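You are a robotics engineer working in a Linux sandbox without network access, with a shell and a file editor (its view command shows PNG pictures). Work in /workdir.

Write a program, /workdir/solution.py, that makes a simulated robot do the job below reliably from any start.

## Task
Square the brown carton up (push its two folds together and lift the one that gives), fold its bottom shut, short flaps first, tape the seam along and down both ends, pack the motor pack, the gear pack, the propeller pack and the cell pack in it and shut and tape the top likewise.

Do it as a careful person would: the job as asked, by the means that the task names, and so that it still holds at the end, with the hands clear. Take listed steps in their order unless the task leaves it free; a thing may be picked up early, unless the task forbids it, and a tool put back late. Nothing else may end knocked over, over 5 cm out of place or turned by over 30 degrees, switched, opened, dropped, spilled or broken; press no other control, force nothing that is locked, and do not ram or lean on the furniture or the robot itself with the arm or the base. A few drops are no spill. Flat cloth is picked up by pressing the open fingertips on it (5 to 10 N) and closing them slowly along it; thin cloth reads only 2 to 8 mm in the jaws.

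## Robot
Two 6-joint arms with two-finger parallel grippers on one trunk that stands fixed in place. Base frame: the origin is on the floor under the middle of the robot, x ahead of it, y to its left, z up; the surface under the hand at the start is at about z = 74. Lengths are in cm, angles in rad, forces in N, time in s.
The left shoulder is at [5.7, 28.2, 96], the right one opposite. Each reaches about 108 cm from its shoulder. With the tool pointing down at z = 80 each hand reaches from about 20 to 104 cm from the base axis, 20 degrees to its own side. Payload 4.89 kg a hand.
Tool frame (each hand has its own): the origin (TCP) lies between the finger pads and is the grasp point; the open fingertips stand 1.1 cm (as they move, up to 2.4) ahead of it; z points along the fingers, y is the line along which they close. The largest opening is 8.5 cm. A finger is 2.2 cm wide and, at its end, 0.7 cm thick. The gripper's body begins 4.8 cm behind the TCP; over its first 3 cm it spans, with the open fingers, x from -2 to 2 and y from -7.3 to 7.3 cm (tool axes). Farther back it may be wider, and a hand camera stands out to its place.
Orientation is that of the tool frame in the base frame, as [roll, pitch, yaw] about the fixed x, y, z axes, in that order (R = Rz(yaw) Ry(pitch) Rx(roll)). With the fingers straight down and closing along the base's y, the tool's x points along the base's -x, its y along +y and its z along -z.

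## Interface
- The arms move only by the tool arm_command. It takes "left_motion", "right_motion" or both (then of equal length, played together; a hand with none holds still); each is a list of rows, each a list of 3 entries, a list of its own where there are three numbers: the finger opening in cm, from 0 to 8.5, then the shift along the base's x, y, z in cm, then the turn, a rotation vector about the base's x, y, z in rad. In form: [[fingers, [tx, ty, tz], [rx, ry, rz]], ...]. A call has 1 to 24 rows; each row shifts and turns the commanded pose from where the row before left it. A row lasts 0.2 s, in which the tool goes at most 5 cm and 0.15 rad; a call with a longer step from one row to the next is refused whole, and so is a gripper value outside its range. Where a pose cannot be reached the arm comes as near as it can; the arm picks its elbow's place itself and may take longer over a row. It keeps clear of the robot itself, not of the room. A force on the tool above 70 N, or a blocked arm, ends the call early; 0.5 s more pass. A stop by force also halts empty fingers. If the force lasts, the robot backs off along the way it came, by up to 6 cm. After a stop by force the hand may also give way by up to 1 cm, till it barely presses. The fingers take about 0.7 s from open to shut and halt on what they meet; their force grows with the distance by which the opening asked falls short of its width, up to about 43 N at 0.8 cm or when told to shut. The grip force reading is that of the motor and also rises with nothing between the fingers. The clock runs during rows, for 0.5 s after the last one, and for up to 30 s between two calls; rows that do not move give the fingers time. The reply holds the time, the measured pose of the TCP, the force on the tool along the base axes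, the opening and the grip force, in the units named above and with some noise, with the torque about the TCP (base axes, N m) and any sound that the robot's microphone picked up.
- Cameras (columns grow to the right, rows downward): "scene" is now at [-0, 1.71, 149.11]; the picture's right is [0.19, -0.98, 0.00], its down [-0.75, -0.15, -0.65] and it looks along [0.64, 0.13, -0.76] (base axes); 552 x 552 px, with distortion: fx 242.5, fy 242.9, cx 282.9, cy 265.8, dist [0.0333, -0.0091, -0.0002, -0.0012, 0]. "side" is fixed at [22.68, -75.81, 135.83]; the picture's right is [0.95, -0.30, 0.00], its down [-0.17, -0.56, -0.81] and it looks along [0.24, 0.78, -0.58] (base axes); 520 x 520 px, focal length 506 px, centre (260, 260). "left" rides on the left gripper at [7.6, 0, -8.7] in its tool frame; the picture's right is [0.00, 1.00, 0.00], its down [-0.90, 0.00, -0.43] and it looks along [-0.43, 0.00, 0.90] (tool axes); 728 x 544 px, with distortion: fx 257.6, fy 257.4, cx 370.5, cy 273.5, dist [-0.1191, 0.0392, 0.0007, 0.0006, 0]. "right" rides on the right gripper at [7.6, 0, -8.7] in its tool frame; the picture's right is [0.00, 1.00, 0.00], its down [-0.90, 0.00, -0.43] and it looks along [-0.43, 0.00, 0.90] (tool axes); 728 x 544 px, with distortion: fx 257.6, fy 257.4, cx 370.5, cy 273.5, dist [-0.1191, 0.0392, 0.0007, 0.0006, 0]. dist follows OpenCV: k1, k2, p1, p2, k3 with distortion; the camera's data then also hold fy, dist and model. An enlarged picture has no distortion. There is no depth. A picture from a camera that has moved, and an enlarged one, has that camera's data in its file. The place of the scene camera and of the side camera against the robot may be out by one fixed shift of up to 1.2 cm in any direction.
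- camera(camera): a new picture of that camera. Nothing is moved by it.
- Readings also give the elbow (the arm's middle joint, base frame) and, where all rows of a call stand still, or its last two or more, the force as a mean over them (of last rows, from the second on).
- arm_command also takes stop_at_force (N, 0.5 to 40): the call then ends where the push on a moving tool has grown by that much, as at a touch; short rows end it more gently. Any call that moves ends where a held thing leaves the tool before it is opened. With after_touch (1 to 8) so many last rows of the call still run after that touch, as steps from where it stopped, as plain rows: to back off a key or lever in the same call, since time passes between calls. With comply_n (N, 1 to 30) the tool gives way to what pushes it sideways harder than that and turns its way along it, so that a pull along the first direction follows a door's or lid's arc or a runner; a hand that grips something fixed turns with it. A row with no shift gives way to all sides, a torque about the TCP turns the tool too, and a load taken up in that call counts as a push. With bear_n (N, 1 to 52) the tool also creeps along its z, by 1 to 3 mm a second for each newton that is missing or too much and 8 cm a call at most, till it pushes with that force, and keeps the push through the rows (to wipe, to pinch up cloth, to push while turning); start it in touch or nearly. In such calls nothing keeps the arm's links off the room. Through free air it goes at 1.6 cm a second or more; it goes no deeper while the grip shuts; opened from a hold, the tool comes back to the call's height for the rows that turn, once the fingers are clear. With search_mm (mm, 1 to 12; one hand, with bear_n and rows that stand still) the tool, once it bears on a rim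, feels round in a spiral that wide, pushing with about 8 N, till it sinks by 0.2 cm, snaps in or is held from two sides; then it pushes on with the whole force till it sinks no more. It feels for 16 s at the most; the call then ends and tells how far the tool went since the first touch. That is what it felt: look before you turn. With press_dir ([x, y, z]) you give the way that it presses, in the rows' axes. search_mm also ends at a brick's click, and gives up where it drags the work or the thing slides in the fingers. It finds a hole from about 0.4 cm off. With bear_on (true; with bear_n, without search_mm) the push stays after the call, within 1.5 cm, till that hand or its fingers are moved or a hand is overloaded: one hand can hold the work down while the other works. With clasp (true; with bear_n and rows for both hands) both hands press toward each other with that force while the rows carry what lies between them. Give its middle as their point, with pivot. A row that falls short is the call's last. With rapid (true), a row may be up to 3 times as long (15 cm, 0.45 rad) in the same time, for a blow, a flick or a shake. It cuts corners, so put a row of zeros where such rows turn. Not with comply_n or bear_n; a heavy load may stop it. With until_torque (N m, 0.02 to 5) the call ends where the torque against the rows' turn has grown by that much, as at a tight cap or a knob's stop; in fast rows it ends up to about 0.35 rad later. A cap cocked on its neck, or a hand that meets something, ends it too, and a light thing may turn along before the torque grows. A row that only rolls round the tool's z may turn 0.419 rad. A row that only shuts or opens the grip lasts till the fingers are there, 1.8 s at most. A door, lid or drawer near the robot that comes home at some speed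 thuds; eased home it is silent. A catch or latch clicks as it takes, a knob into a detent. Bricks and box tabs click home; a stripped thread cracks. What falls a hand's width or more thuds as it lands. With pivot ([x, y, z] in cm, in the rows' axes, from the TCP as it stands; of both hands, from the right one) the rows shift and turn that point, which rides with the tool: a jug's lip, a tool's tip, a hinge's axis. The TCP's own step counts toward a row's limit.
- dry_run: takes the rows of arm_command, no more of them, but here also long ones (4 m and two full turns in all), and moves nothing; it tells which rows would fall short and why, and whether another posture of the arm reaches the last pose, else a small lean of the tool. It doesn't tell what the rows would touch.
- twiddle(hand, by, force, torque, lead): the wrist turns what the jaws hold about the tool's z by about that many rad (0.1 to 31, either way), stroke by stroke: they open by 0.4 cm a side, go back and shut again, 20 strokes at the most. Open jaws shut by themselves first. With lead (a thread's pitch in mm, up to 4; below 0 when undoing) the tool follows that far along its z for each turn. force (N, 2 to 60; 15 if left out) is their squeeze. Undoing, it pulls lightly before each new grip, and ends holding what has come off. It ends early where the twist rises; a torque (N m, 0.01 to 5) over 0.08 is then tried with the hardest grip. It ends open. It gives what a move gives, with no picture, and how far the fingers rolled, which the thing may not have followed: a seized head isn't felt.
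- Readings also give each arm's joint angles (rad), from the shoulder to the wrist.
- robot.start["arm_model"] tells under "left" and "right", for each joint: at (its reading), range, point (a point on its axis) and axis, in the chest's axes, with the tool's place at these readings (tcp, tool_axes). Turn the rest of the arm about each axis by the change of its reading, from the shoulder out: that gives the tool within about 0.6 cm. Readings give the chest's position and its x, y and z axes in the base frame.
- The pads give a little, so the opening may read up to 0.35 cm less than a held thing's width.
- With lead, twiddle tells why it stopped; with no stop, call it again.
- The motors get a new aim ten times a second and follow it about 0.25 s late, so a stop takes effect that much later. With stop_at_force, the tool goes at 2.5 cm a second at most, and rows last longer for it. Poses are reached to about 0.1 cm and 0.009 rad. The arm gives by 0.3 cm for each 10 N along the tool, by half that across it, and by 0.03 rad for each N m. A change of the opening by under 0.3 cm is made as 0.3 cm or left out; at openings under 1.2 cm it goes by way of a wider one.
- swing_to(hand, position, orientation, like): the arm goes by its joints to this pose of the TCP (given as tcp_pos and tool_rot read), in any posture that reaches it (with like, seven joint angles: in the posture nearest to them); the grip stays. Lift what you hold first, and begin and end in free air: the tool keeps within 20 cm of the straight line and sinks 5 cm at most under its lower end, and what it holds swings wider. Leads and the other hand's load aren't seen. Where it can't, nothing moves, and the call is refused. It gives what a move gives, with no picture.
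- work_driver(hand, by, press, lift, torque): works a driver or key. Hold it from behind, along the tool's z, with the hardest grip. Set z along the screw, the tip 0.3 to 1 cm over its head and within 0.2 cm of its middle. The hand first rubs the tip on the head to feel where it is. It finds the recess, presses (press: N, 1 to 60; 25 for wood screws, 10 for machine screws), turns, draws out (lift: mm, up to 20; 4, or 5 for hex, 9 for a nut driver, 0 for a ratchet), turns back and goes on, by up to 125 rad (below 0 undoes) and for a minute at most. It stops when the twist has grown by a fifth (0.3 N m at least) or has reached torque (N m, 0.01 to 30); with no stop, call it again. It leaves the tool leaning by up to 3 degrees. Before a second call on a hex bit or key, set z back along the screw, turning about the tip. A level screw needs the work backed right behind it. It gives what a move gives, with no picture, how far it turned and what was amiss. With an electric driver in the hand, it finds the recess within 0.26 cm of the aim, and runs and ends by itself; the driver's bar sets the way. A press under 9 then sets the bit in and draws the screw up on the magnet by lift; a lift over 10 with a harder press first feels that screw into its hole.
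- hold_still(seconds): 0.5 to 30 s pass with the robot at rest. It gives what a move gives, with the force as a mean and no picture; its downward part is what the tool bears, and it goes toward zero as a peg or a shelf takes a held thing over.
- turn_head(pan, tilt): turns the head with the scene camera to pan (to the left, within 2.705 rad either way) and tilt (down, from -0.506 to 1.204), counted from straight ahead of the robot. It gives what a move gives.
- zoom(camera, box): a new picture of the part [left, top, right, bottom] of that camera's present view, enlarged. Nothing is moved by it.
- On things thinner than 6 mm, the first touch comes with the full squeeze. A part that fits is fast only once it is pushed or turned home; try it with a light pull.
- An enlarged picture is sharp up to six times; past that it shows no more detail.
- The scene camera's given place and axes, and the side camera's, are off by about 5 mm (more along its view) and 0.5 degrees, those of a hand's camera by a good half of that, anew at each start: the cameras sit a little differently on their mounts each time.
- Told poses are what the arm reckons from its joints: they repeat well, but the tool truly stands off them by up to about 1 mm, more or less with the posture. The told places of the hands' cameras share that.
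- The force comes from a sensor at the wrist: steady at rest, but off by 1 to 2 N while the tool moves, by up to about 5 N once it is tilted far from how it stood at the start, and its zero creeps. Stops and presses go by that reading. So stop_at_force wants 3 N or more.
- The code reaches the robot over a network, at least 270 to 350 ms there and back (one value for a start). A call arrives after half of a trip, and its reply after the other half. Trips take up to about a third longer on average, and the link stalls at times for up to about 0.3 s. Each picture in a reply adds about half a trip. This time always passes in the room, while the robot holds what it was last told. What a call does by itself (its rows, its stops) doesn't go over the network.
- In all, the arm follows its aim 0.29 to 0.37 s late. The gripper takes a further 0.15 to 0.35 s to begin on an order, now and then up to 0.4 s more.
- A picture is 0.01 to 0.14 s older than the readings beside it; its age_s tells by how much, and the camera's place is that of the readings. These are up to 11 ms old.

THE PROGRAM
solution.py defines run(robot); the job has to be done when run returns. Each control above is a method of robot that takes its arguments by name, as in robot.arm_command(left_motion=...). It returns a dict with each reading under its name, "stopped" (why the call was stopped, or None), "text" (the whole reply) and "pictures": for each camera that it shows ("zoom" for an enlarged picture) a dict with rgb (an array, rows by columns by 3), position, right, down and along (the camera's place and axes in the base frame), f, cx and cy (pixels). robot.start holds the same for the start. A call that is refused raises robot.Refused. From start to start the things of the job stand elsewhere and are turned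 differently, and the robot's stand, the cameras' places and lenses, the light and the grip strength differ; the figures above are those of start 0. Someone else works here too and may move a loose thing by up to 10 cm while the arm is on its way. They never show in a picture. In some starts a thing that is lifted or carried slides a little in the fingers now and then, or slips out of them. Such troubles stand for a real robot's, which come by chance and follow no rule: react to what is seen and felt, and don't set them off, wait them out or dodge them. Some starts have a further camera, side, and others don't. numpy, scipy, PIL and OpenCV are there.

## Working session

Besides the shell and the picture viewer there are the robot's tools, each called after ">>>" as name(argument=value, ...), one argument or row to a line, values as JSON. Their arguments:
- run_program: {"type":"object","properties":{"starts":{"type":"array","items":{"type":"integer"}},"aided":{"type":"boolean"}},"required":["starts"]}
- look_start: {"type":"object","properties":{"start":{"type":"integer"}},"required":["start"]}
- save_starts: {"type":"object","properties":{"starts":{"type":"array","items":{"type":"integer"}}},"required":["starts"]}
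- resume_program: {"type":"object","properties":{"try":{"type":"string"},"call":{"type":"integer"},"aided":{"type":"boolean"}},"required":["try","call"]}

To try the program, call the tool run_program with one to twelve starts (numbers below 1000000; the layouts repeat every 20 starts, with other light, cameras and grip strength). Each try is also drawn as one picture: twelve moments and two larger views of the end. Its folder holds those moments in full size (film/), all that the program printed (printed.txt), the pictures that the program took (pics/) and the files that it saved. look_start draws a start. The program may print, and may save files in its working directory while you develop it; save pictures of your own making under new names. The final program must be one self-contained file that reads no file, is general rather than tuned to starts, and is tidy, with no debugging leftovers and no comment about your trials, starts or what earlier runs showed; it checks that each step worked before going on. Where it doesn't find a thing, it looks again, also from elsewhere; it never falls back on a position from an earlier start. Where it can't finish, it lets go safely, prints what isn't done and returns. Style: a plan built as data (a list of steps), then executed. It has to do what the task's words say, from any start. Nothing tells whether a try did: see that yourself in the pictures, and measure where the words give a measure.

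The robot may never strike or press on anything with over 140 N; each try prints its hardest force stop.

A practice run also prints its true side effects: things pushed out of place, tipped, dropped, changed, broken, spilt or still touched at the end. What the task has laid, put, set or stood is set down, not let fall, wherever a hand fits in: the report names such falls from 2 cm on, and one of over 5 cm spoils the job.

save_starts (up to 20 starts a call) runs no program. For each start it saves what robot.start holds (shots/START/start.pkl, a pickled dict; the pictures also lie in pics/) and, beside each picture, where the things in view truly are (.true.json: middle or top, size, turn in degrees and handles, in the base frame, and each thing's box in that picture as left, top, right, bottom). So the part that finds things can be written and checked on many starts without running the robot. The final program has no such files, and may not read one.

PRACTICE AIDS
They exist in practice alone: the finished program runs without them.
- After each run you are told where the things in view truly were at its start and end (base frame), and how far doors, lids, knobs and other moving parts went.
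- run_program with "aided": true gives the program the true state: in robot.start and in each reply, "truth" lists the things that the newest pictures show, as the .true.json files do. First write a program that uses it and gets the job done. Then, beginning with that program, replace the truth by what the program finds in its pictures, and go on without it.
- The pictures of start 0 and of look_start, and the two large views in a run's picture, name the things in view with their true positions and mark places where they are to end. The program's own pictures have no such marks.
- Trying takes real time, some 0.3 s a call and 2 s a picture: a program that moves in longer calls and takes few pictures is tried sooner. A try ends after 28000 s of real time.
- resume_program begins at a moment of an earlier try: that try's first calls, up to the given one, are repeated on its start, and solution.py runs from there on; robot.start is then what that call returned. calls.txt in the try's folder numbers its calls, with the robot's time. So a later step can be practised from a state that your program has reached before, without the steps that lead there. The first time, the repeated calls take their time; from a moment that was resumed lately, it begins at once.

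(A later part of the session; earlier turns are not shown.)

>>> run_program(
  starts=[121,123,124,125,126,128,129],
)

```text
start 121: the program ran to its end; ended at 886 s after 365 calls; force stops 0; side effects: none; picture: runs/087_start121/film.png
truly, at the start (base frame, cm): brown carton middle [46.0, 1.7, 74.2], turned -75.0 degrees; motor pack middle [46.2, 23.9, 75.9], turned 111.0 degrees; brown carton inside top [42.2, 0.7, 81.8], turned -75.0 degrees; gear pack middle [54.6, 27.1, 75.7], turned 111.0 degrees; propeller pack middle [41.9, 35.1, 75.6], turned 111.0 degrees; cell pack middle [50.3, 38.3, 76.0], turned 111.0 degrees; brown carton back top flap middle [57.9, -10.7, 75.1], turned to 0.0 degrees (shut 90.0, open 0.0); brown carton back wall middle [49.8, -12.8, 75.1], turned to 178.0 degrees (shut 90.0, open 0.0); packing tray middle [48.3, 31.1, 74.7], turned 21.0 degrees; brown carton right top flap middle [58.3, -13.7, 74.4], turned to -0.0 degrees (shut 90.0, open 0.0); brown carton front top flap middle [54.1, 3.8, 74.2], turned to 0.0 degrees (shut 90.0, open 0.0); brown carton right wall middle [50.6, -15.7, 74.4], turned to 2.0 degrees (shut 90.0, open 0.0); brown carton left top flap middle [53.0, 6.6, 74.8], turned to 0.0 degrees (shut 90.0, open 0.0); brown carton left wall middle [45.3, 4.6, 74.8], turned to 2.0 degrees (shut 90.0, open 0.0); carton leaflet middle [82.0, -6.5, 87.3], turned -73.0 degrees; brown carton back bottom flap middle [41.7, -14.9, 75.1], turned to 0.0 degrees (shut 90.0, open 0.0)
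truly, at the end (base frame, cm): brown carton middle [57.2, -21.2, 78.7], turned -120.0 degrees; motor pack middle [52.5, -13.7, 76.2], turned 61.0 degrees; brown carton inside top [50.5, -17.4, 74.8], turned -120.0 degrees; gear pack middle [48.2, -22.1, 76.0], turned 61.0 degrees; propeller pack middle [52.5, -13.8, 78.9], turned 61.0 degrees; cell pack middle [48.2, -22.1, 78.9], turned 60.0 degrees; brown carton right top flap middle [46.8, -23.6, 82.9], turned to 90.0 degrees (shut 90.0, open 0.0)
truly, parts that move: brown carton back top flap turns from 90 (shut) to 0 (open) degrees: 0 at the start, 0 to 90.3 on the way, 90.3 at the end; brown carton back wall turns from 90 (shut) to 0 (open) degrees: 178 at the start, 45 to 178 on the way, 92.4 at the end; brown carton right top flap turns from 90 (shut) to 0 (open) degrees: -0 at the start, -0.2 to 98.4 on the way, 90 at the end; brown carton front top flap turns from 90 (shut) to 0 (open) degrees: 0 at the start, -15.6 to 90.3 on the way, 90.3 at the end; brown carton right wall turns from 90 (shut) to 0 (open) degrees: 2 at the start, 2 to 135 on the way, 87.6 at the end; brown carton left top flap turns from 90 (shut) to 0 (open) degrees: 0 at the start, 0 to 98 on the way, 90 at the end; brown carton left wall turns from 90 (shut) to 0 (open) degrees: 2 at the start, 2 to 135 on the way, 87.6 at the end; brown carton back bottom flap turns from 90 (shut) to 0 (open) degrees: 0 at the start, -13.7 to 90.3 on the way, 90 at the end
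Done.

start 123: the program ran to its end; ended at 911 s after 365 calls; force stops 0; side effects: none; picture: runs/087_start123/film.png
truly, at the start (base frame, cm): brown carton middle [50.5, -13.5, 74.2], turned -82.0 degrees; motor pack middle [58.8, 16.3, 75.9], turned -164.0 degrees; brown carton inside top [46.5, -14.1, 81.8], turned -82.0 degrees; gear pack middle [56.3, 24.9, 75.7], turned -164.0 degrees; propeller pack middle [47.3, 12.9, 75.6], turned -164.0 degrees; cell pack middle [44.8, 21.6, 76.0], turned -164.0 degrees; brown carton back top flap middle [60.9, -27.1, 75.1], turned to 0.0 degrees (shut 90.0, open 0.0); brown carton back wall middle [52.7, -28.3, 75.1], turned to 178.0 degrees (shut 90.0, open 0.0); brown carton front top flap middle [58.7, -12.3, 74.2], turned to 0.0 degrees (shut 90.0, open 0.0); blue tape gun middle [54.4, -52.8, 76.9], turned 15.0 degrees; packing tray middle [51.8, 18.9, 74.7], turned 106.0 degrees; brown carton back bottom flap middle [44.4, -29.6, 75.1], turned to 0.0 degrees (shut 90.0, open 0.0); brown carton left top flap middle [57.9, -9.3, 74.8], turned to 0.0 degrees (shut 90.0, open 0.0); brown carton left wall middle [50.0, -10.5, 74.8], turned to 2.0 degrees (shut 90.0, open 0.0); carton leaflet middle [89.0, -5.2, 87.3], turned -94.0 degrees; brown carton front bottom flap middle [42.2, -14.7, 74.2], turned to 0.0 degrees (shut 90.0, open 0.0)
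truly, at the end (base frame, cm): brown carton middle [58.5, -23.3, 78.7], turned -121.0 degrees; motor pack middle [53.9, -16.1, 76.2], turned -120.0 degrees; brown carton inside top [51.9, -19.4, 74.8], turned -121.0 degrees; gear pack middle [49.1, -24.3, 76.0], turned -121.0 degrees; propeller pack middle [54.0, -16.1, 78.9], turned -120.0 degrees; cell pack middle [49.2, -24.1, 78.9], turned -121.0 degrees; brown carton right top flap middle [48.1, -25.5, 82.9], turned to 90.0 degrees (shut 90.0, open 0.0)
truly, parts that move: brown carton back top flap turns from 90 (shut) to 0 (open) degrees: 0 at the start, 0 to 90.3 on the way, 90.3 at the end; brown carton back wall turns from 90 (shut) to 0 (open) degrees: 178 at the start, 45 to 178 on the way, 92.5 at the end; brown carton front top flap turns from 90 (shut) to 0 (open) degrees: 0 at the start, -15.9 to 90.3 on the way, 90.3 at the end; brown carton back bottom flap turns from 90 (shut) to 0 (open) degrees: 0 at the start, -13.8 to 90.3 on the way, 90 at the end; brown carton left top flap turns from 90 (shut) to 0 (open) degrees: 0 at the start, 0 to 98 on the way, 90 at the end; brown carton left wall turns from 90 (shut) to 0 (open) degrees: 2 at the start, 2 to 135 on the way, 87.5 at the end; brown carton front bottom flap turns from 90 (shut) to 0 (open) degrees: 0 at the start, 0 to 90.3 on the way, 90 at the end; brown carton left bottom flap turns from 90 (shut) to 0 (open) degrees: 0 at the start, 0 to 96.4 on the way, 89.7 at the end
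Done.

start 124: the program ran to its end; ended at 922 s after 370 calls; force stops 0; side effects: none; picture: runs/087_start124/film.png
truly, at the start (base frame, cm): brown carton middle [54.7, -7.9, 74.2], turned -115.0 degrees; motor pack middle [61.5, 35.1, 75.9], turned -42.0 degrees; brown carton inside top [51.1, -6.2, 81.8], turned -115.0 degrees; gear pack middle [55.4, 28.5, 75.7], turned -42.0 degrees; propeller pack middle [70.4, 27.1, 75.6], turned -42.0 degrees; cell pack middle [64.4, 20.4, 76.0], turned -42.0 degrees; brown carton back wall middle [48.4, -21.5, 75.1], turned to 178.0 degrees (shut 90.0, open 0.0); brown carton back top flap middle [56.0, -25.0, 75.1], turned to 0.0 degrees (shut 90.0, open 0.0); brown carton right wall middle [47.1, -24.3, 74.4], turned to 2.0 degrees (shut 90.0, open 0.0); brown carton front top flap middle [62.3, -11.4, 74.2], turned to 0.0 degrees (shut 90.0, open 0.0); brown carton left wall middle [56.0, -5.2, 74.8], turned to 2.0 degrees (shut 90.0, open 0.0); brown carton right top flap middle [54.3, -27.6, 74.4], turned to -0.0 degrees (shut 90.0, open 0.0); brown carton back bottom flap middle [40.8, -18.0, 75.1], turned to 0.0 degrees (shut 90.0, open 0.0); brown carton left top flap middle [63.2, -8.5, 74.8], turned to 0.0 degrees (shut 90.0, open 0.0); brown carton front bottom flap middle [47.1, -4.4, 74.2], turned to 0.0 degrees (shut 90.0, open 0.0); brown carton right bottom flap middle [39.8, -20.9, 74.4], turned to -0.0 degrees (shut 90.0, open 0.0)
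truly, at the end (base frame, cm): brown carton middle [58.1, -21.6, 78.7], turned -117.0 degrees; motor pack middle [53.4, -14.2, 76.2], turned -117.0 degrees; brown carton inside top [51.3, -18.1, 74.8], turned -117.0 degrees; gear pack middle [48.9, -22.9, 76.0], turned -118.0 degrees; propeller pack middle [53.4, -14.3, 78.9], turned -117.0 degrees; cell pack middle [49.2, -22.6, 78.9], turned -118.0 degrees; brown carton right top flap middle [47.9, -24.4, 82.9], turned to 89.9 degrees (shut 90.0, open 0.0)
truly, parts that move: brown carton back wall turns from 90 (shut) to 0 (open) degrees: 178 at the start, 45 to 178 on the way, 92.4 at the end; brown carton back top flap turns from 90 (shut) to 0 (open) degrees: 0 at the start, 0 to 90.1 on the way, 90.1 at the end; brown carton right wall turns from 90 (shut) to 0 (open) degrees: 2 at the start, 2 to 135 on the way, 87.6 at the end; brown carton front top flap turns from 90 (shut) to 0 (open) degrees: 0 at the start, -15.6 to 90.3 on the way, 90.2 at the end; brown carton left wall turns from 90 (shut) to 0 (open) degrees: 2 at the start, 2 to 135 on the way, 87.6 at the end; brown carton right top flap turns from 90 (shut) to 0 (open) degrees: -0 at the start, -0 to 95.5 on the way, 89.9 at the end; brown carton back bottom flap turns from 90 (shut) to 0 (open) degrees: 0 at the start, -13.6 to 90.3 on the way, 90 at the end; brown carton left top flap turns from 90 (shut) to 0 (open) degrees: 0 at the start, 0 to 95 on the way, 89.9 at the end
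Done.

start 125: the program ran to its end; ended at 924 s after 358 calls; force stops 0; side effects: none; picture: runs/087_start125/film.png
truly, at the start (base frame, cm): brown carton middle [46.5, -19.2, 74.2], turned -87.0 degrees; motor pack middle [47.3, 16.5, 75.9], turned -15.0 degrees; brown carton inside top [42.5, -19.4, 81.8], turned -87.0 degrees; gear pack middle [45.1, 7.8, 75.7], turned -15.0 degrees; propeller pack middle [59.0, 13.4, 75.6], turned -15.0 degrees; cell pack middle [56.7, 4.7, 76.0], turned -15.0 degrees; packing tray middle [52.0, 10.6, 74.7], turned -105.0 degrees; brown carton back top flap middle [55.5, -33.8, 75.1], turned to 0.0 degrees (shut 90.0, open 0.0); blue tape gun middle [52.8, -63.1, 76.9], turned -25.0 degrees; brown carton back wall middle [47.2, -34.2, 75.1], turned to 178.0 degrees (shut 90.0, open 0.0); carton leaflet middle [82.3, -18.4, 87.3], turned -82.0 degrees; brown carton front top flap middle [54.9, -18.8, 74.2], turned to 0.0 degrees (shut 90.0, open 0.0); brown carton back bottom flap middle [38.8, -34.5, 75.1], turned to 0.0 degrees (shut 90.0, open 0.0); brown carton left top flap middle [54.3, -15.8, 74.8], turned to 0.0 degrees (shut 90.0, open 0.0); brown carton left wall middle [46.4, -16.2, 74.8], turned to 2.0 degrees (shut 90.0, open 0.0)
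truly, at the end (base frame, cm): brown carton middle [57.8, -26.8, 78.7], turned -119.0 degrees; motor pack middle [53.1, -19.5, 76.2], turned 62.0 degrees; brown carton inside top [51.1, -23.1, 74.8], turned -119.0 degrees; gear pack middle [48.7, -27.8, 76.0], turned -119.0 degrees; propeller pack middle [53.1, -19.6, 78.9], turned 61.0 degrees; cell pack middle [48.8, -27.6, 78.9], turned -120.0 degrees; brown carton right top flap middle [47.5, -29.3, 82.9], turned to 90.0 degrees (shut 90.0, open 0.0); brown carton right wall middle [45.8, -32.7, 78.7], turned to 87.6 degrees (shut 90.0, open 0.0)
truly, parts that move: brown carton back top flap turns from 90 (shut) to 0 (open) degrees: 0 at the start, 0 to 90.3 on the way, 90.3 at the end; brown carton back wall turns from 90 (shut) to 0 (open) degrees: 178 at the start, 45 to 178 on the way, 92.4 at the end; brown carton front top flap turns from 90 (shut) to 0 (open) degrees: 0 at the start, -15.3 to 90.3 on the way, 90.3 at the end; brown carton back bottom flap turns from 90 (shut) to 0 (open) degrees: 0 at the start, -13.3 to 90.3 on the way, 90 at the end; brown carton left top flap turns from 90 (shut) to 0 (open) degrees: 0 at the start, 0 to 91.5 on the way, 90 at the end; brown carton left wall turns from 90 (shut) to 0 (open) degrees: 2 at the start, 2 to 135 on the way, 87.6 at the end; brown carton left bottom flap turns from 90 (shut) to 0 (open) degrees: 0 at the start, 0 to 91.3 on the way, 89.7 at the end; brown carton front bottom flap turns from 90 (shut) to 0 (open) degrees: 0 at the start, 0 to 90.3 on the way, 90 at the end
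Done.

start 126: the program ran to its end; ended at 864 s after 361 calls; force stops 0; side effects: none; picture: runs/087_start126/film.png
truly, at the start (base frame, cm): brown carton middle [60.8, -29.5, 74.2], turned -101.0 degrees; motor pack middle [65.4, 11.2, 75.9], turned -82.0 degrees; brown carton inside top [56.9, -28.7, 81.8], turned -101.0 degrees; gear pack middle [56.5, 9.9, 75.7], turned -82.0 degrees; propeller pack middle [67.1, -0.6, 75.6], turned -82.0 degrees; cell pack middle [58.2, -1.9, 76.0], turned -82.0 degrees; brown carton back bottom flap middle [49.8, -42.7, 75.1], turned to 0.0 degrees (shut 90.0, open 0.0); brown carton back wall middle [58.0, -44.2, 75.1], turned to 178.0 degrees (shut 90.0, open 0.0); brown carton back top flap middle [66.3, -45.7, 75.1], turned to 0.0 degrees (shut 90.0, open 0.0); brown carton front bottom flap middle [52.5, -27.9, 74.2], turned to 0.0 degrees (shut 90.0, open 0.0); brown carton left bottom flap middle [53.5, -25.0, 74.8], turned to 0.0 degrees (shut 90.0, open 0.0); brown carton left wall middle [61.3, -26.5, 74.8], turned to 2.0 degrees (shut 90.0, open 0.0); brown carton front top flap middle [69.0, -31.0, 74.2], turned to 0.0 degrees (shut 90.0, open 0.0); packing tray middle [61.8, 4.6, 74.7], turned -172.0 degrees; brown carton left top flap middle [69.2, -28.0, 74.8], turned to 0.0 degrees (shut 90.0, open 0.0); blue tape gun middle [64.1, -68.9, 76.9], turned -16.0 degrees
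truly, at the end (base frame, cm): brown carton middle [59.7, -32.2, 78.7], turned -137.0 degrees; motor pack middle [57.6, -23.7, 76.2], turned -136.0 degrees; brown carton inside top [54.4, -26.6, 74.8], turned -137.0 degrees; gear pack middle [50.9, -30.3, 76.0], turned -137.0 degrees; propeller pack middle [57.4, -23.7, 78.9], turned -135.0 degrees; cell pack middle [50.8, -30.4, 78.9], turned -137.0 degrees; brown carton right top flap middle [49.1, -31.4, 82.9], turned to 89.9 degrees (shut 90.0, open 0.0); brown carton right wall middle [46.4, -34.1, 78.7], turned to 87.5 degrees (shut 90.0, open 0.0); brown carton front top flap middle [57.1, -29.4, 83.3], turned to 90.2 degrees (shut 90.0, open 0.0)
truly, parts that move: brown carton back bottom flap turns from 90 (shut) to 0 (open) degrees: 0 at the start, -14.1 to 90.3 on the way, 90 at the end; brown carton back wall turns from 90 (shut) to 0 (open) degrees: 178 at the start, 45 to 178 on the way, 92.5 at the end; brown carton back top flap turns from 90 (shut) to 0 (open) degrees: 0 at the start, 0 to 90.1 on the way, 90.1 at the end; brown carton front bottom flap turns from 90 (shut) to 0 (open) degrees: 0 at the start, 0 to 90.3 on the way, 90 at the end; brown carton left bottom flap turns from 90 (shut) to 0 (open) degrees: 0 at the start, 0 to 92 on the way, 89.7 at the end; brown carton left wall turns from 90 (shut) to 0 (open) degrees: 2 at the start, 2 to 135 on the way, 87.5 at the end; brown carton front top flap turns from 90 (shut) to 0 (open) degrees: 0 at the start, -14 to 90.3 on the way, 90.2 at the end; brown carton left top flap turns from 90 (shut) to 0 (open) degrees: 0 at the start, 0 to 92 on the way, 89.9 at the end
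Done.

start 128: the program ran to its end; ended at 1016 s after 400 calls; force stops 0; side effects: none; picture: runs/087_start128/film.png
truly, at the start (base frame, cm): brown carton middle [49.0, -13.7, 74.2], turned -91.0 degrees; motor pack middle [55.6, 19.9, 75.9], turned -20.0 degrees; brown carton inside top [45.0, -13.6, 81.8], turned -91.0 degrees; gear pack middle [52.6, 11.4, 75.7], turned -20.0 degrees; propeller pack middle [67.0, 15.8, 75.6], turned -20.0 degrees; cell pack middle [63.9, 7.4, 76.0], turned -20.0 degrees; packing tray middle [59.8, 13.6, 74.7], turned -110.0 degrees; brown carton back top flap middle [57.2, -28.8, 75.1], turned to 0.0 degrees (shut 90.0, open 0.0); brown carton right top flap middle [56.7, -31.8, 74.4], turned to -0.0 degrees (shut 90.0, open 0.0); brown carton back wall middle [48.8, -28.7, 75.1], turned to 178.0 degrees (shut 90.0, open 0.0); brown carton right wall middle [48.7, -31.7, 74.4], turned to 2.0 degrees (shut 90.0, open 0.0); carton leaflet middle [84.1, -23.7, 87.3], turned -96.0 degrees; brown carton front top flap middle [57.4, -13.8, 74.2], turned to 0.0 degrees (shut 90.0, open 0.0); brown carton back bottom flap middle [40.4, -28.6, 75.1], turned to 0.0 degrees (shut 90.0, open 0.0); brown carton right bottom flap middle [40.7, -31.6, 74.4], turned to -0.0 degrees (shut 90.0, open 0.0); brown carton left top flap middle [57.0, -10.8, 74.8], turned to 0.0 degrees (shut 90.0, open 0.0)
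truly, at the end (base frame, cm): brown carton middle [58.7, -26.2, 78.7], turned -120.0 degrees; motor pack middle [54.1, -19.1, 76.2], turned 59.0 degrees; brown carton inside top [52.1, -22.4, 74.8], turned -120.0 degrees; gear pack middle [49.7, -26.6, 76.0], turned -121.0 degrees; propeller pack middle [54.2, -18.9, 78.9], turned 59.0 degrees; cell pack middle [49.5, -26.8, 78.9], turned -31.0 degrees; brown carton right top flap middle [48.3, -28.5, 82.9], turned to 89.9 degrees (shut 90.0, open 0.0); brown carton right wall middle [46.5, -31.9, 78.7], turned to 87.5 degrees (shut 90.0, open 0.0)
truly, parts that move: brown carton back top flap turns from 90 (shut) to 0 (open) degrees: 0 at the start, 0 to 90.1 on the way, 90.1 at the end; brown carton right top flap turns from 90 (shut) to 0 (open) degrees: -0 at the start, -0 to 95.3 on the way, 89.9 at the end; brown carton back wall turns from 90 (shut) to 0 (open) degrees: 178 at the start, 45 to 178 on the way, 92.5 at the end; brown carton right wall turns from 90 (shut) to 0 (open) degrees: 2 at the start, 2 to 135 on the way, 87.5 at the end; brown carton front top flap turns from 90 (shut) to 0 (open) degrees: 0 at the start, -15.4 to 90.3 on the way, 90.2 at the end; brown carton back bottom flap turns from 90 (shut) to 0 (open) degrees: 0 at the start, -12.9 to 90.3 on the way, 90 at the end; brown carton right bottom flap turns from 90 (shut) to 0 (open) degrees: -0 at the start, -0 to 92.5 on the way, 89.7 at the end; brown carton left top flap turns from 90 (shut) to 0 (open) degrees: 0 at the start, 0 to 94.5 on the way, 89.9 at the end
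Could not pack the motor pack: what the left hand held has slipped out.
Done.

start 129: the program ran to its end; ended at 911 s after 373 calls; force stops 0; side effects: none; picture: runs/087_start129/film.png
truly, at the start (base frame, cm): brown carton middle [51.3, -16.1, 74.2], turned -83.0 degrees; motor pack middle [59.0, 3.3, 75.9], turned 160.0 degrees; brown carton inside top [47.4, -16.6, 81.8], turned -83.0 degrees; gear pack middle [62.1, 11.8, 75.7], turned 160.0 degrees; propeller pack middle [47.7, 7.5, 75.6], turned 160.0 degrees; cell pack middle [50.8, 15.9, 76.0], turned 160.0 degrees; packing tray middle [54.9, 9.6, 74.7], turned 70.0 degrees; brown carton right top flap middle [61.4, -33.0, 74.4], turned to -0.0 degrees (shut 90.0, open 0.0); brown carton right wall middle [53.5, -34.0, 74.4], turned to 2.0 degrees (shut 90.0, open 0.0); brown carton back top flap middle [61.4, -30.0, 75.1], turned to 0.0 degrees (shut 90.0, open 0.0); brown carton back wall middle [53.1, -31.0, 75.1], turned to 178.0 degrees (shut 90.0, open 0.0); brown carton right bottom flap middle [45.5, -34.9, 74.4], turned to -0.0 degrees (shut 90.0, open 0.0); brown carton back bottom flap middle [44.8, -32.0, 75.1], turned to 0.0 degrees (shut 90.0, open 0.0); brown carton left top flap middle [58.9, -12.1, 74.8], turned to 0.0 degrees (shut 90.0, open 0.0); brown carton left wall middle [50.9, -13.1, 74.8], turned to 2.0 degrees (shut 90.0, open 0.0); blue tape gun middle [56.6, -63.5, 76.9], turned 25.0 degrees
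truly, at the end (base frame, cm): brown carton middle [56.6, -27.3, 78.7], turned -120.0 degrees; motor pack middle [51.9, -20.0, 76.2], turned -119.0 degrees; brown carton inside top [50.0, -23.5, 74.8], turned -120.0 degrees; gear pack middle [47.4, -27.9, 76.0], turned 61.0 degrees; propeller pack middle [52.2, -19.9, 78.9], turned -120.0 degrees; cell pack middle [47.2, -28.2, 78.9], turned 62.0 degrees; brown carton right top flap middle [46.2, -29.6, 82.9], turned to 90.0 degrees (shut 90.0, open 0.0); brown carton right wall middle [44.4, -33.0, 78.7], turned to 87.7 degrees (shut 90.0, open 0.0)
truly, parts that move: brown carton right top flap turns from 90 (shut) to 0 (open) degrees: -0 at the start, -0 to 98.2 on the way, 90 at the end; brown carton right wall turns from 90 (shut) to 0 (open) degrees: 2 at the start, 2 to 135 on the way, 87.7 at the end; brown carton back top flap turns from 90 (shut) to 0 (open) degrees: 0 at the start, 0 to 90.3 on the way, 90.3 at the end; brown carton back wall turns from 90 (shut) to 0 (open) degrees: 178 at the start, 45 to 178 on the way, 92.3 at the end; brown carton right bottom flap turns from 90 (shut) to 0 (open) degrees: -0 at the start, -0 to 97.2 on the way, 89.7 at the end; brown carton back bottom flap turns from 90 (shut) to 0 (open) degrees: 0 at the start, -13.4 to 90.3 on the way, 90 at the end; brown carton left top flap turns from 90 (shut) to 0 (open) degrees: 0 at the start, 0 to 98.7 on the way, 90 at the end; brown carton left wall turns from 90 (shut) to 0 (open) degrees: 2 at the start, 2 to 135 on the way, 87.7 at the end
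Done.
```

```bash
cd /workdir && python3 dev/sheet.py 087 && grep -H "" runs/087_start*/printed.txt | cut -c1-200
```

```text
087_start121 [('179', '182'), ('408', '410')]
087_start123 [('096', '098'), ('171', '174'), ('409', '411')]
087_start124 [('181', '184'), ('414', '416')]
087_start125 [('170', '173'), ('400', '402')]
087_start126 [('173', '176'), ('404', '406')]
087_start128 [('172', '174'), ('446', '448')]
087_start129 [('175', '178'), ('417', '419')]
runs/087_start121/printed.txt:Done.
runs/087_start123/printed.txt:Done.
runs/087_start124/printed.txt:Done.
runs/087_start125/printed.txt:Done.
runs/087_start126/printed.txt:Done.
runs/087_start128/printed.txt:Could not pack the motor pack: what the left hand held has slipped out.
runs/087_start128/printed.txt:Done.
runs/087_start129/printed.txt:Done.
```

View /workdir/pics/m.png

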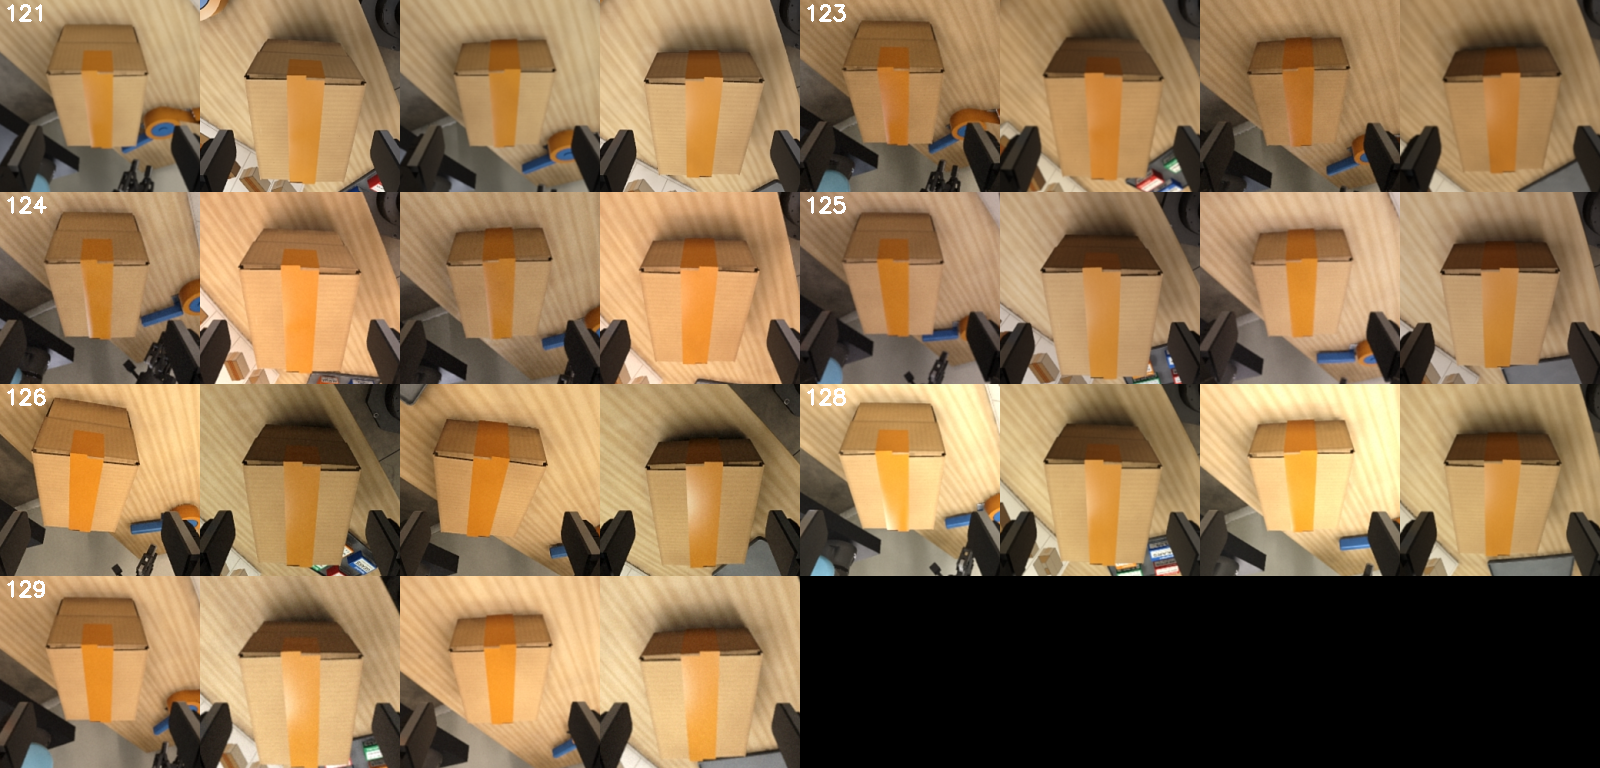

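```bash
cd /workdir && cp solution.py backup/solution_087.py && cat src/*.py | cmp - solution.py && echo same && md5sum solution.py
```

```text
same
0571a202d973a949ad1a8323c38100e5  solution.py
```

>>> run_program(
  starts=[130,132,133,134,135,137,139],
)

```text
start 130: the program ran to its end; ended at 870 s after 355 calls; force stops 0; side effects: none; picture: runs/088_start130/film.png
truly, at the start (base frame, cm): brown carton middle [52.4, -9.2, 74.2], turned -82.0 degrees; motor pack middle [52.7, 19.4, 75.9], turned 49.0 degrees; brown carton inside top [48.5, -9.7, 81.8], turned -82.0 degrees; gear pack middle [59.5, 13.5, 75.7], turned 49.0 degrees; propeller pack middle [60.6, 28.4, 75.6], turned 49.0 degrees; cell pack middle [67.4, 22.5, 76.0], turned 49.0 degrees; packing tray middle [60.0, 20.9, 74.7], turned -41.0 degrees; brown carton back top flap middle [62.8, -22.9, 75.1], turned to 0.0 degrees (shut 90.0, open 0.0); brown carton back wall middle [54.4, -24.0, 75.1], turned to 178.0 degrees (shut 90.0, open 0.0); brown carton back bottom flap middle [46.1, -25.2, 75.1], turned to 0.0 degrees (shut 90.0, open 0.0); brown carton front top flap middle [60.7, -8.0, 74.2], turned to 0.0 degrees (shut 90.0, open 0.0); brown carton left top flap middle [59.9, -5.1, 74.8], turned to 0.0 degrees (shut 90.0, open 0.0); blue tape gun middle [72.6, -56.1, 76.9], turned 3.0 degrees; brown carton left wall middle [52.0, -6.2, 74.8], turned to 2.0 degrees (shut 90.0, open 0.0); brown carton front bottom flap middle [44.1, -10.3, 74.2], turned to 0.0 degrees (shut 90.0, open 0.0); brown carton left bottom flap middle [44.1, -7.3, 74.8], turned to 0.0 degrees (shut 90.0, open 0.0)
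truly, at the end (base frame, cm): brown carton middle [61.7, -25.4, 78.7], turned -125.0 degrees; motor pack middle [57.6, -17.6, 76.2], turned 56.0 degrees; brown carton inside top [55.4, -21.0, 74.8], turned -125.0 degrees; gear pack middle [52.6, -25.0, 76.0], turned 56.0 degrees; propeller pack middle [57.6, -17.5, 78.9], turned 56.0 degrees; cell pack middle [52.7, -24.8, 78.9], turned 55.0 degrees; brown carton right top flap middle [51.2, -26.8, 82.9], turned to 89.9 degrees (shut 90.0, open 0.0)
truly, parts that move: brown carton back top flap turns from 90 (shut) to 0 (open) degrees: 0 at the start, 0 to 90.1 on the way, 90.1 at the end; brown carton back wall turns from 90 (shut) to 0 (open) degrees: 178 at the start, 45 to 178 on the way, 92.5 at the end; brown carton back bottom flap turns from 90 (shut) to 0 (open) degrees: 0 at the start, -13.5 to 90.3 on the way, 90 at the end; brown carton front top flap turns from 90 (shut) to 0 (open) degrees: 0 at the start, -16.4 to 90.3 on the way, 90.2 at the end; brown carton left top flap turns from 90 (shut) to 0 (open) degrees: 0 at the start, 0 to 91.1 on the way, 89.9 at the end; brown carton left wall turns from 90 (shut) to 0 (open) degrees: 2 at the start, 2 to 135 on the way, 87.5 at the end; brown carton front bottom flap turns from 90 (shut) to 0 (open) degrees: 0 at the start, 0 to 90.3 on the way, 90 at the end; brown carton left bottom flap turns from 90 (shut) to 0 (open) degrees: 0 at the start, 0 to 91.4 on the way, 89.7 at the end
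Done.

start 132: the program ran to its end; ended at 914 s after 378 calls; force stops 0; side effects: none; picture: runs/088_start132/film.png
truly, at the start (base frame, cm): brown carton middle [55.5, -28.3, 74.2], turned -111.0 degrees; motor pack middle [59.5, -0.8, 75.9], turned 92.0 degrees; brown carton inside top [51.8, -26.9, 81.8], turned -111.0 degrees; gear pack middle [68.5, -0.4, 75.7], turned 92.0 degrees; propeller pack middle [59.1, 11.2, 75.6], turned 92.0 degrees; cell pack middle [68.1, 11.6, 76.0], turned 92.0 degrees; packing tray middle [63.8, 5.4, 74.7], turned 2.0 degrees; brown carton back top flap middle [57.9, -45.3, 75.1], turned to 0.0 degrees (shut 90.0, open 0.0); brown carton back wall middle [50.1, -42.3, 75.1], turned to 178.0 degrees (shut 90.0, open 0.0); brown carton right top flap middle [56.4, -48.0, 74.4], turned to -0.0 degrees (shut 90.0, open 0.0); brown carton right wall middle [49.0, -45.1, 74.4], turned to 2.0 degrees (shut 90.0, open 0.0); brown carton back bottom flap middle [42.3, -39.2, 75.1], turned to 0.0 degrees (shut 90.0, open 0.0); brown carton front top flap middle [63.3, -31.3, 74.2], turned to 0.0 degrees (shut 90.0, open 0.0); brown carton right bottom flap middle [41.5, -42.2, 74.4], turned to -0.0 degrees (shut 90.0, open 0.0); brown carton left top flap middle [64.0, -28.4, 74.8], turned to 0.0 degrees (shut 90.0, open 0.0); brown carton left wall middle [56.6, -25.5, 74.8], turned to 2.0 degrees (shut 90.0, open 0.0)
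truly, at the end (base frame, cm): brown carton middle [55.9, -32.5, 78.7], turned -130.0 degrees; motor pack middle [52.5, -24.4, 76.2], turned 52.0 degrees; brown carton inside top [50.0, -27.6, 74.8], turned -130.0 degrees; gear pack middle [47.0, -31.3, 76.0], turned 50.0 degrees; propeller pack middle [53.0, -24.2, 78.9], turned 50.0 degrees; cell pack middle [47.1, -31.2, 78.9], turned 50.0 degrees; brown carton right top flap middle [45.3, -33.0, 82.9], turned to 89.9 degrees (shut 90.0, open 0.0); brown carton front top flap middle [53.0, -30.1, 83.3], turned to 90.2 degrees (shut 90.0, open 0.0); brown carton right wall middle [43.0, -36.1, 78.7], turned to 87.5 degrees (shut 90.0, open 0.0); brown carton back top flap middle [46.6, -25.6, 83.3], turned to 90.2 degrees (shut 90.0, open 0.0)
truly, parts that move: brown carton back top flap turns from 90 (shut) to 0 (open) degrees: 0 at the start, 0 to 90.3 on the way, 90.2 at the end; brown carton back wall turns from 90 (shut) to 0 (open) degrees: 178 at the start, 45 to 178 on the way, 92.5 at the end; brown carton right top flap turns from 90 (shut) to 0 (open) degrees: -0 at the start, -0 to 95.2 on the way, 89.9 at the end; brown carton right wall turns from 90 (shut) to 0 (open) degrees: 2 at the start, 2 to 135 on the way, 87.5 at the end; brown carton back bottom flap turns from 90 (shut) to 0 (open) degrees: 0 at the start, -13.7 to 90.3 on the way, 90 at the end; brown carton front top flap turns from 90 (shut) to 0 (open) degrees: 0 at the start, -15.4 to 90.3 on the way, 90.2 at the end; brown carton right bottom flap turns from 90 (shut) to 0 (open) degrees: -0 at the start, -0 to 94.7 on the way, 89.7 at the end; brown carton left top flap turns from 90 (shut) to 0 (open) degrees: 0 at the start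, 0 to 94.6 on the way, 89.9 at the end
Done.

start 133: the program ran to its end; ended at 1152 s after 445 calls; force stops 0; side effects: none; picture: runs/088_start133/film.png
truly, at the start (base frame, cm): brown carton middle [48.3, -24.2, 74.2], turned -89.0 degrees; motor pack middle [36.5, 12.5, 75.9], turned 27.0 degrees; brown carton inside top [44.3, -24.2, 81.8], turned -89.0 degrees; gear pack middle [40.6, 4.5, 75.7], turned 27.0 degrees; propeller pack middle [47.1, 18.0, 75.6], turned 27.0 degrees; cell pack middle [51.3, 10.1, 76.0], turned 27.0 degrees; brown carton back wall middle [48.4, -39.2, 75.1], turned to 178.0 degrees (shut 90.0, open 0.0); brown carton back bottom flap middle [40.0, -39.2, 75.1], turned to 0.0 degrees (shut 90.0, open 0.0); brown carton back top flap middle [56.8, -39.1, 75.1], turned to 0.0 degrees (shut 90.0, open 0.0); brown carton left wall middle [48.3, -21.2, 74.8], turned to 2.0 degrees (shut 90.0, open 0.0); brown carton front bottom flap middle [39.9, -24.2, 74.2], turned to 0.0 degrees (shut 90.0, open 0.0); brown carton front top flap middle [56.7, -24.1, 74.2], turned to 0.0 degrees (shut 90.0, open 0.0); brown carton left bottom flap middle [40.3, -21.2, 74.8], turned to 0.0 degrees (shut 90.0, open 0.0); brown carton left top flap middle [56.3, -21.1, 74.8], turned to 0.0 degrees (shut 90.0, open 0.0); blue tape gun middle [46.5, -55.8, 76.9], turned -18.0 degrees; packing tray middle [43.9, 11.3, 74.7], turned -63.0 degrees
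truly, at the end (base frame, cm): brown carton middle [52.1, -27.7, 78.7], turned -121.0 degrees; motor pack middle [47.8, -19.9, 76.2], turned 59.0 degrees; brown carton inside top [45.5, -23.8, 74.8], turned -121.0 degrees; gear pack middle [43.1, -27.5, 76.0], turned 59.0 degrees; propeller pack middle [47.6, -20.0, 78.9], turned 60.0 degrees; cell pack middle [43.0, -27.7, 78.9], turned 59.0 degrees; brown carton right top flap middle [41.8, -29.8, 82.9], turned to 89.8 degrees (shut 90.0, open 0.0); brown carton front top flap middle [48.9, -25.7, 83.3], turned to 90.2 degrees (shut 90.0, open 0.0); brown carton right wall middle [40.0, -33.2, 78.7], turned to 88.1 degrees (shut 90.0, open 0.0); blue tape gun middle [46.5, -55.8, 76.9], turned -17.0 degrees; brown carton back top flap middle [42.0, -22.2, 83.3], turned to 90.1 degrees (shut 90.0, open 0.0)
truly, parts that move: brown carton back wall turns from 90 (shut) to 0 (open) degrees: 178 at the start, 45 to 178 on the way, 91.9 at the end; brown carton back bottom flap turns from 90 (shut) to 0 (open) degrees: 0 at the start, -13.7 to 90.3 on the way, 90 at the end; brown carton back top flap turns from 90 (shut) to 0 (open) degrees: 0 at the start, 0 to 90.1 on the way, 90.1 at the end; brown carton left wall turns from 90 (shut) to 0 (open) degrees: 2 at the start, 2 to 135 on the way, 88.1 at the end; brown carton front bottom flap turns from 90 (shut) to 0 (open) degrees: 0 at the start, 0 to 90.3 on the way, 90 at the end; brown carton front top flap turns from 90 (shut) to 0 (open) degrees: 0 at the start, -14.9 to 90.3 on the way, 90.2 at the end; brown carton left bottom flap turns from 90 (shut) to 0 (open) degrees: 0 at the start, 0 to 94.5 on the way, 89.7 at the end; brown carton left top flap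 turns from 90 (shut) to 0 (open) degrees: 0 at the start, 0 to 98.2 on the way, 89.8 at the end
Could not tape the bottom: what the right hand held has slipped out.
Done.

start 134: the program ran to its end; ended at 868 s after 360 calls; force stops 0; side effects: none; picture: runs/088_start134/film.png
truly, at the start (base frame, cm): brown carton middle [46.3, -21.2, 74.2], turned -83.0 degrees; motor pack middle [54.5, 1.5, 75.9], turned 136.0 degrees; brown carton inside top [42.4, -21.7, 81.8], turned -83.0 degrees; gear pack middle [60.7, 8.0, 75.7], turned 136.0 degrees; propeller pack middle [45.9, 9.9, 75.6], turned 136.0 degrees; cell pack middle [52.1, 16.4, 76.0], turned 136.0 degrees; packing tray middle [53.3, 9.0, 74.7], turned 46.0 degrees; brown carton back wall middle [48.2, -36.1, 75.1], turned to 178.0 degrees (shut 90.0, open 0.0); brown carton right wall middle [48.6, -39.1, 74.4], turned to 2.0 degrees (shut 90.0, open 0.0); brown carton back bottom flap middle [39.9, -37.1, 75.1], turned to 0.0 degrees (shut 90.0, open 0.0); brown carton back top flap middle [56.5, -35.1, 75.1], turned to 0.0 degrees (shut 90.0, open 0.0); brown carton right bottom flap middle [40.6, -40.1, 74.4], turned to -0.0 degrees (shut 90.0, open 0.0); brown carton right top flap middle [56.5, -38.1, 74.4], turned to -0.0 degrees (shut 90.0, open 0.0); brown carton front bottom flap middle [38.0, -22.3, 74.2], turned to 0.0 degrees (shut 90.0, open 0.0); brown carton left wall middle [45.9, -18.2, 74.8], turned to 2.0 degrees (shut 90.0, open 0.0); brown carton front top flap middle [54.6, -20.2, 74.2], turned to 0.0 degrees (shut 90.0, open 0.0)
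truly, at the end (base frame, cm): brown carton middle [57.4, -31.0, 78.7], turned -127.0 degrees; motor pack middle [53.9, -23.5, 76.2], turned -128.0 degrees; brown carton inside top [51.2, -26.4, 74.8], turned -127.0 degrees; gear pack middle [48.1, -30.8, 76.0], turned 53.0 degrees; propeller pack middle [53.7, -23.6, 78.9], turned -127.0 degrees; cell pack middle [48.1, -30.5, 78.9], turned 53.0 degrees; brown carton right top flap middle [46.8, -32.1, 82.9], turned to 90.0 degrees (shut 90.0, open 0.0); brown carton right wall middle [44.6, -35.2, 78.7], turned to 87.6 degrees (shut 90.0, open 0.0); brown carton front top flap middle [54.3, -28.7, 83.3], turned to 90.2 degrees (shut 90.0, open 0.0); brown carton back top flap middle [47.8, -24.6, 83.3], turned to 90.3 degrees (shut 90.0, open 0.0)
truly, parts that move: brown carton back wall turns from 90 (shut) to 0 (open) degrees: 178 at the start, 45 to 178 on the way, 92.4 at the end; brown carton right wall turns from 90 (shut) to 0 (open) degrees: 2 at the start, 2 to 135 on the way, 87.6 at the end; brown carton back bottom flap turns from 90 (shut) to 0 (open) degrees: 0 at the start, -13.5 to 90.3 on the way, 90 at the end; brown carton back top flap turns from 90 (shut) to 0 (open) degrees: 0 at the start, 0 to 90.3 on the way, 90.3 at the end; brown carton right bottom flap turns from 90 (shut) to 0 (open) degrees: -0 at the start, -0 to 92.6 on the way, 89.7 at the end; brown carton right top flap turns from 90 (shut) to 0 (open) degrees: -0 at the start, -0 to 93 on the way, 90 at the end; brown carton front bottom flap turns from 90 (shut) to 0 (open) degrees: 0 at the start, 0 to 90.3 on the way, 90 at the end; brown carton left wall turns from 90 (shut) to 0 (open) degrees: 2 at the start, 2 to 135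 on the way, 87.6 at the end
Done.

start 135: the program ran to its end; ended at 867 s after 361 calls; force stops 0; side effects: none; picture: runs/088_start135/film.png
truly, at the start (base frame, cm): brown carton middle [48.0, -20.8, 74.2], turned -84.0 degrees; motor pack middle [59.0, 2.8, 75.9], turned 171.0 degrees; brown carton inside top [44.0, -21.3, 81.8], turned -84.0 degrees; gear pack middle [60.5, 11.7, 75.7], turned 171.0 degrees; propeller pack middle [47.2, 4.8, 75.6], turned 171.0 degrees; cell pack middle [48.7, 13.6, 76.0], turned 171.0 degrees; brown carton back wall middle [49.6, -35.7, 75.1], turned to 178.0 degrees (shut 90.0, open 0.0); brown carton back bottom flap middle [41.3, -36.7, 75.1], turned to 0.0 degrees (shut 90.0, open 0.0); brown carton back top flap middle [58.0, -34.8, 75.1], turned to 0.0 degrees (shut 90.0, open 0.0); packing tray middle [53.9, 8.2, 74.7], turned 81.0 degrees; brown carton front bottom flap middle [39.6, -21.8, 74.2], turned to 0.0 degrees (shut 90.0, open 0.0); brown carton left wall middle [47.6, -17.8, 74.8], turned to 2.0 degrees (shut 90.0, open 0.0); brown carton left bottom flap middle [39.7, -18.7, 74.8], turned to 0.0 degrees (shut 90.0, open 0.0); brown carton front top flap middle [56.3, -19.9, 74.2], turned to 0.0 degrees (shut 90.0, open 0.0); brown carton left top flap middle [55.6, -17.0, 74.8], turned to 0.0 degrees (shut 90.0, open 0.0); blue tape gun middle [65.8, -60.6, 76.9], turned -12.0 degrees
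truly, at the end (base frame, cm): brown carton middle [58.9, -27.8, 78.7], turned -121.0 degrees; motor pack middle [54.6, -20.4, 76.2], turned -122.0 degrees; brown carton inside top [52.3, -23.8, 74.8], turned -121.0 degrees; gear pack middle [49.7, -28.6, 76.0], turned 58.0 degrees; propeller pack middle [54.5, -20.5, 78.9], turned -120.0 degrees; cell pack middle [49.5, -28.9, 78.9], turned 149.0 degrees; brown carton right top flap middle [48.5, -29.9, 82.9], turned to 90.0 degrees (shut 90.0, open 0.0); brown carton right wall middle [46.6, -33.2, 78.7], turned to 87.5 degrees (shut 90.0, open 0.0)
truly, parts that move: brown carton back wall turns from 90 (shut) to 0 (open) degrees: 178 at the start, 46.2 to 178 on the way, 92.5 at the end; brown carton back bottom flap turns from 90 (shut) to 0 (open) degrees: 0 at the start, -14.2 to 90.3 on the way, 90 at the end; brown carton back top flap turns from 90 (shut) to 0 (open) degrees: 0 at the start, 0 to 90.3 on the way, 90.3 at the end; brown carton front bottom flap turns from 90 (shut) to 0 (open) degrees: 0 at the start, 0 to 90.3 on the way, 90 at the end; brown carton left wall turns from 90 (shut) to 0 (open) degrees: 2 at the start, 2 to 133.8 on the way, 87.5 at the end; brown carton left bottom flap turns from 90 (shut) to 0 (open) degrees: 0 at the start, 0 to 93.6 on the way, 89.7 at the end; brown carton front top flap turns from 90 (shut) to 0 (open) degrees: 0 at the start, -15.7 to 90.3 on the way, 90.3 at the end; brown carton left top flap turns from 90 (shut) to 0 (open) degrees: 0 at the start, 0 to 96.9 on the way, 90 at the end
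Done.

start 137: the program ran to its end; ended at 844 s after 357 calls; force stops 0; side effects: none; picture: runs/088_start137/film.png
truly, at the start (base frame, cm): brown carton middle [50.5, -20.0, 74.2], turned -90.0 degrees; motor pack middle [67.3, 20.5, 75.9], turned -78.0 degrees; brown carton inside top [46.5, -20.0, 81.8], turned -90.0 degrees; gear pack middle [58.5, 18.6, 75.7], turned -78.0 degrees; propeller pack middle [69.9, 8.8, 75.6], turned -78.0 degrees; cell pack middle [61.1, 6.9, 76.0], turned -78.0 degrees; brown carton back top flap middle [58.9, -35.0, 75.1], turned to 0.0 degrees (shut 90.0, open 0.0); packing tray middle [64.2, 13.7, 74.7], turned -168.0 degrees; brown carton back wall middle [50.5, -35.0, 75.1], turned to 178.0 degrees (shut 90.0, open 0.0); carton leaflet middle [80.5, -27.5, 87.3], turned -90.0 degrees; blue tape gun middle [55.6, -59.4, 76.9], turned 0.0 degrees; brown carton back bottom flap middle [42.1, -35.0, 75.1], turned to 0.0 degrees (shut 90.0, open 0.0); brown carton front top flap middle [58.9, -20.0, 74.2], turned to 0.0 degrees (shut 90.0, open 0.0); brown carton left top flap middle [58.5, -17.0, 74.8], turned to 0.0 degrees (shut 90.0, open 0.0); brown carton left wall middle [50.5, -17.0, 74.8], turned to 2.0 degrees (shut 90.0, open 0.0); brown carton front bottom flap middle [42.1, -20.0, 74.2], turned to 0.0 degrees (shut 90.0, open 0.0)
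truly, at the end (base frame, cm): brown carton middle [57.2, -25.6, 78.7], turned -118.0 degrees; motor pack middle [52.6, -18.4, 76.2], turned -119.0 degrees; brown carton inside top [50.4, -22.0, 74.8], turned -118.0 degrees; gear pack middle [47.9, -26.8, 76.0], turned -118.0 degrees; propeller pack middle [52.7, -18.4, 78.9], turned -119.0 degrees; cell pack middle [47.9, -26.9, 78.9], turned -119.0 degrees; brown carton right top flap middle [46.9, -28.2, 82.9], turned to 90.0 degrees (shut 90.0, open 0.0); brown carton right wall middle [45.2, -31.6, 78.7], turned to 87.5 degrees (shut 90.0, open 0.0)
truly, parts that move: brown carton back top flap turns from 90 (shut) to 0 (open) degrees: 0 at the start, 0 to 90.3 on the way, 90.3 at the end; brown carton back wall turns from 90 (shut) to 0 (open) degrees: 178 at the start, 45 to 178 on the way, 92.5 at the end; brown carton back bottom flap turns from 90 (shut) to 0 (open) degrees: 0 at the start, -14.4 to 90.3 on the way, 90 at the end; brown carton front top flap turns from 90 (shut) to 0 (open) degrees: 0 at the start, -16 to 90.3 on the way, 90.3 at the end; brown carton left top flap turns from 90 (shut) to 0 (open) degrees: 0 at the start, 0 to 95.2 on the way, 90 at the end; brown carton left wall turns from 90 (shut) to 0 (open) degrees: 2 at the start, 2 to 135 on the way, 87.5 at the end; brown carton front bottom flap turns from 90 (shut) to 0 (open) degrees: 0 at the start, 0 to 90.3 on the way, 90 at the end; brown carton left bottom flap turns from 90 (shut) to 0 (open) degrees: 0 at the start, 0 to 93.8 on the way, 89.7 at the end
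Done.

start 139: the program ran to its end; ended at 1082 s after 470 calls; force stops 0; side effects: none; picture: runs/088_start139/film.png
truly, at the start (base frame, cm): brown carton middle [53.2, -9.6, 74.2], turned -72.0 degrees; motor pack middle [59.4, 26.5, 75.9], turned -117.0 degrees; brown carton inside top [49.4, -10.8, 81.8], turned -72.0 degrees; gear pack middle [51.4, 30.6, 75.7], turned -117.0 degrees; propeller pack middle [54.0, 15.8, 75.6], turned -117.0 degrees; cell pack middle [45.9, 19.9, 76.0], turned -117.0 degrees; brown carton back wall middle [57.7, -23.9, 75.1], turned to 178.0 degrees (shut 90.0, open 0.0); brown carton back bottom flap middle [49.7, -26.5, 75.1], turned to 0.0 degrees (shut 90.0, open 0.0); brown carton back top flap middle [65.7, -21.4, 75.1], turned to 0.0 degrees (shut 90.0, open 0.0); brown carton front bottom flap middle [45.2, -12.2, 74.2], turned to 0.0 degrees (shut 90.0, open 0.0); brown carton front top flap middle [61.2, -7.1, 74.2], turned to 0.0 degrees (shut 90.0, open 0.0); brown carton left wall middle [52.3, -6.8, 74.8], turned to 2.0 degrees (shut 90.0, open 0.0); blue tape gun middle [51.5, -48.0, 76.9], turned -14.0 degrees; brown carton left bottom flap middle [44.7, -9.2, 74.8], turned to 0.0 degrees (shut 90.0, open 0.0); brown carton left top flap middle [59.9, -4.4, 74.8], turned to 0.0 degrees (shut 90.0, open 0.0); packing tray middle [52.7, 23.2, 74.7], turned 153.0 degrees
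truly, at the end (base frame, cm): brown carton middle [57.0, -20.9, 78.7], turned -115.0 degrees; motor pack middle [52.1, -13.2, 76.2], turned -116.0 degrees; brown carton inside top [50.0, -17.7, 74.8], turned -115.0 degrees; gear pack middle [48.0, -22.6, 76.0], turned -115.0 degrees; propeller pack middle [51.8, -13.8, 78.9], turned -114.0 degrees; cell pack middle [48.1, -22.5, 78.9], turned -115.0 degrees; brown carton right top flap middle [46.9, -24.2, 82.9], turned to 89.7 degrees (shut 90.0, open 0.0)
truly, parts that move: brown carton back wall turns from 90 (shut) to 0 (open) degrees: 178 at the start, 45.1 to 178 on the way, 92.5 at the end; brown carton back bottom flap turns from 90 (shut) to 0 (open) degrees: 0 at the start, -13 to 90.3 on the way, 90 at the end; brown carton back top flap turns from 90 (shut) to 0 (open) degrees: 0 at the start, 0 to 90.2 on the way, 90 at the end; brown carton front bottom flap turns from 90 (shut) to 0 (open) degrees: 0 at the start, 0 to 90.3 on the way, 90 at the end; brown carton front top flap turns from 90 (shut) to 0 (open) degrees: 0 at the start, -14.5 to 90.3 on the way, 90 at the end; brown carton left wall turns from 90 (shut) to 0 (open) degrees: 2 at the start, 2 to 134.9 on the way, 87.5 at the end; brown carton left bottom flap turns from 90 (shut) to 0 (open) degrees: 0 at the start, 0 to 93.2 on the way, 89.7 at the end; brown carton left top flap turns from 90 (shut) to 0 (open) degrees: 0 at the start, 0 to 95.4 on the way, 89.7 at the end
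Could not tape the top: the tape did not take hold on the carton's end.
Could not put the tape gun back after the top: what the right hand held has slipped out.
Done.
```

```bash
cd /workdir && python3 dev/sheet.py 088
```

```text
088_start130 [('169', '172'), ('398', '400')]
088_start132 [('095', '097'), ('173', '175'), ('423', '425')]
088_start133 [('265', '267'), ('492', '494')]
088_start134 [('090', '092'), ('166', '168'), ('403', '405')]
088_start135 [('093', '095'), ('172', '174'), ('405', '407')]
088_start137 [('168', '170'), ('401', '403')]
088_start139 [('171', '174'), ('518', '520')]
```

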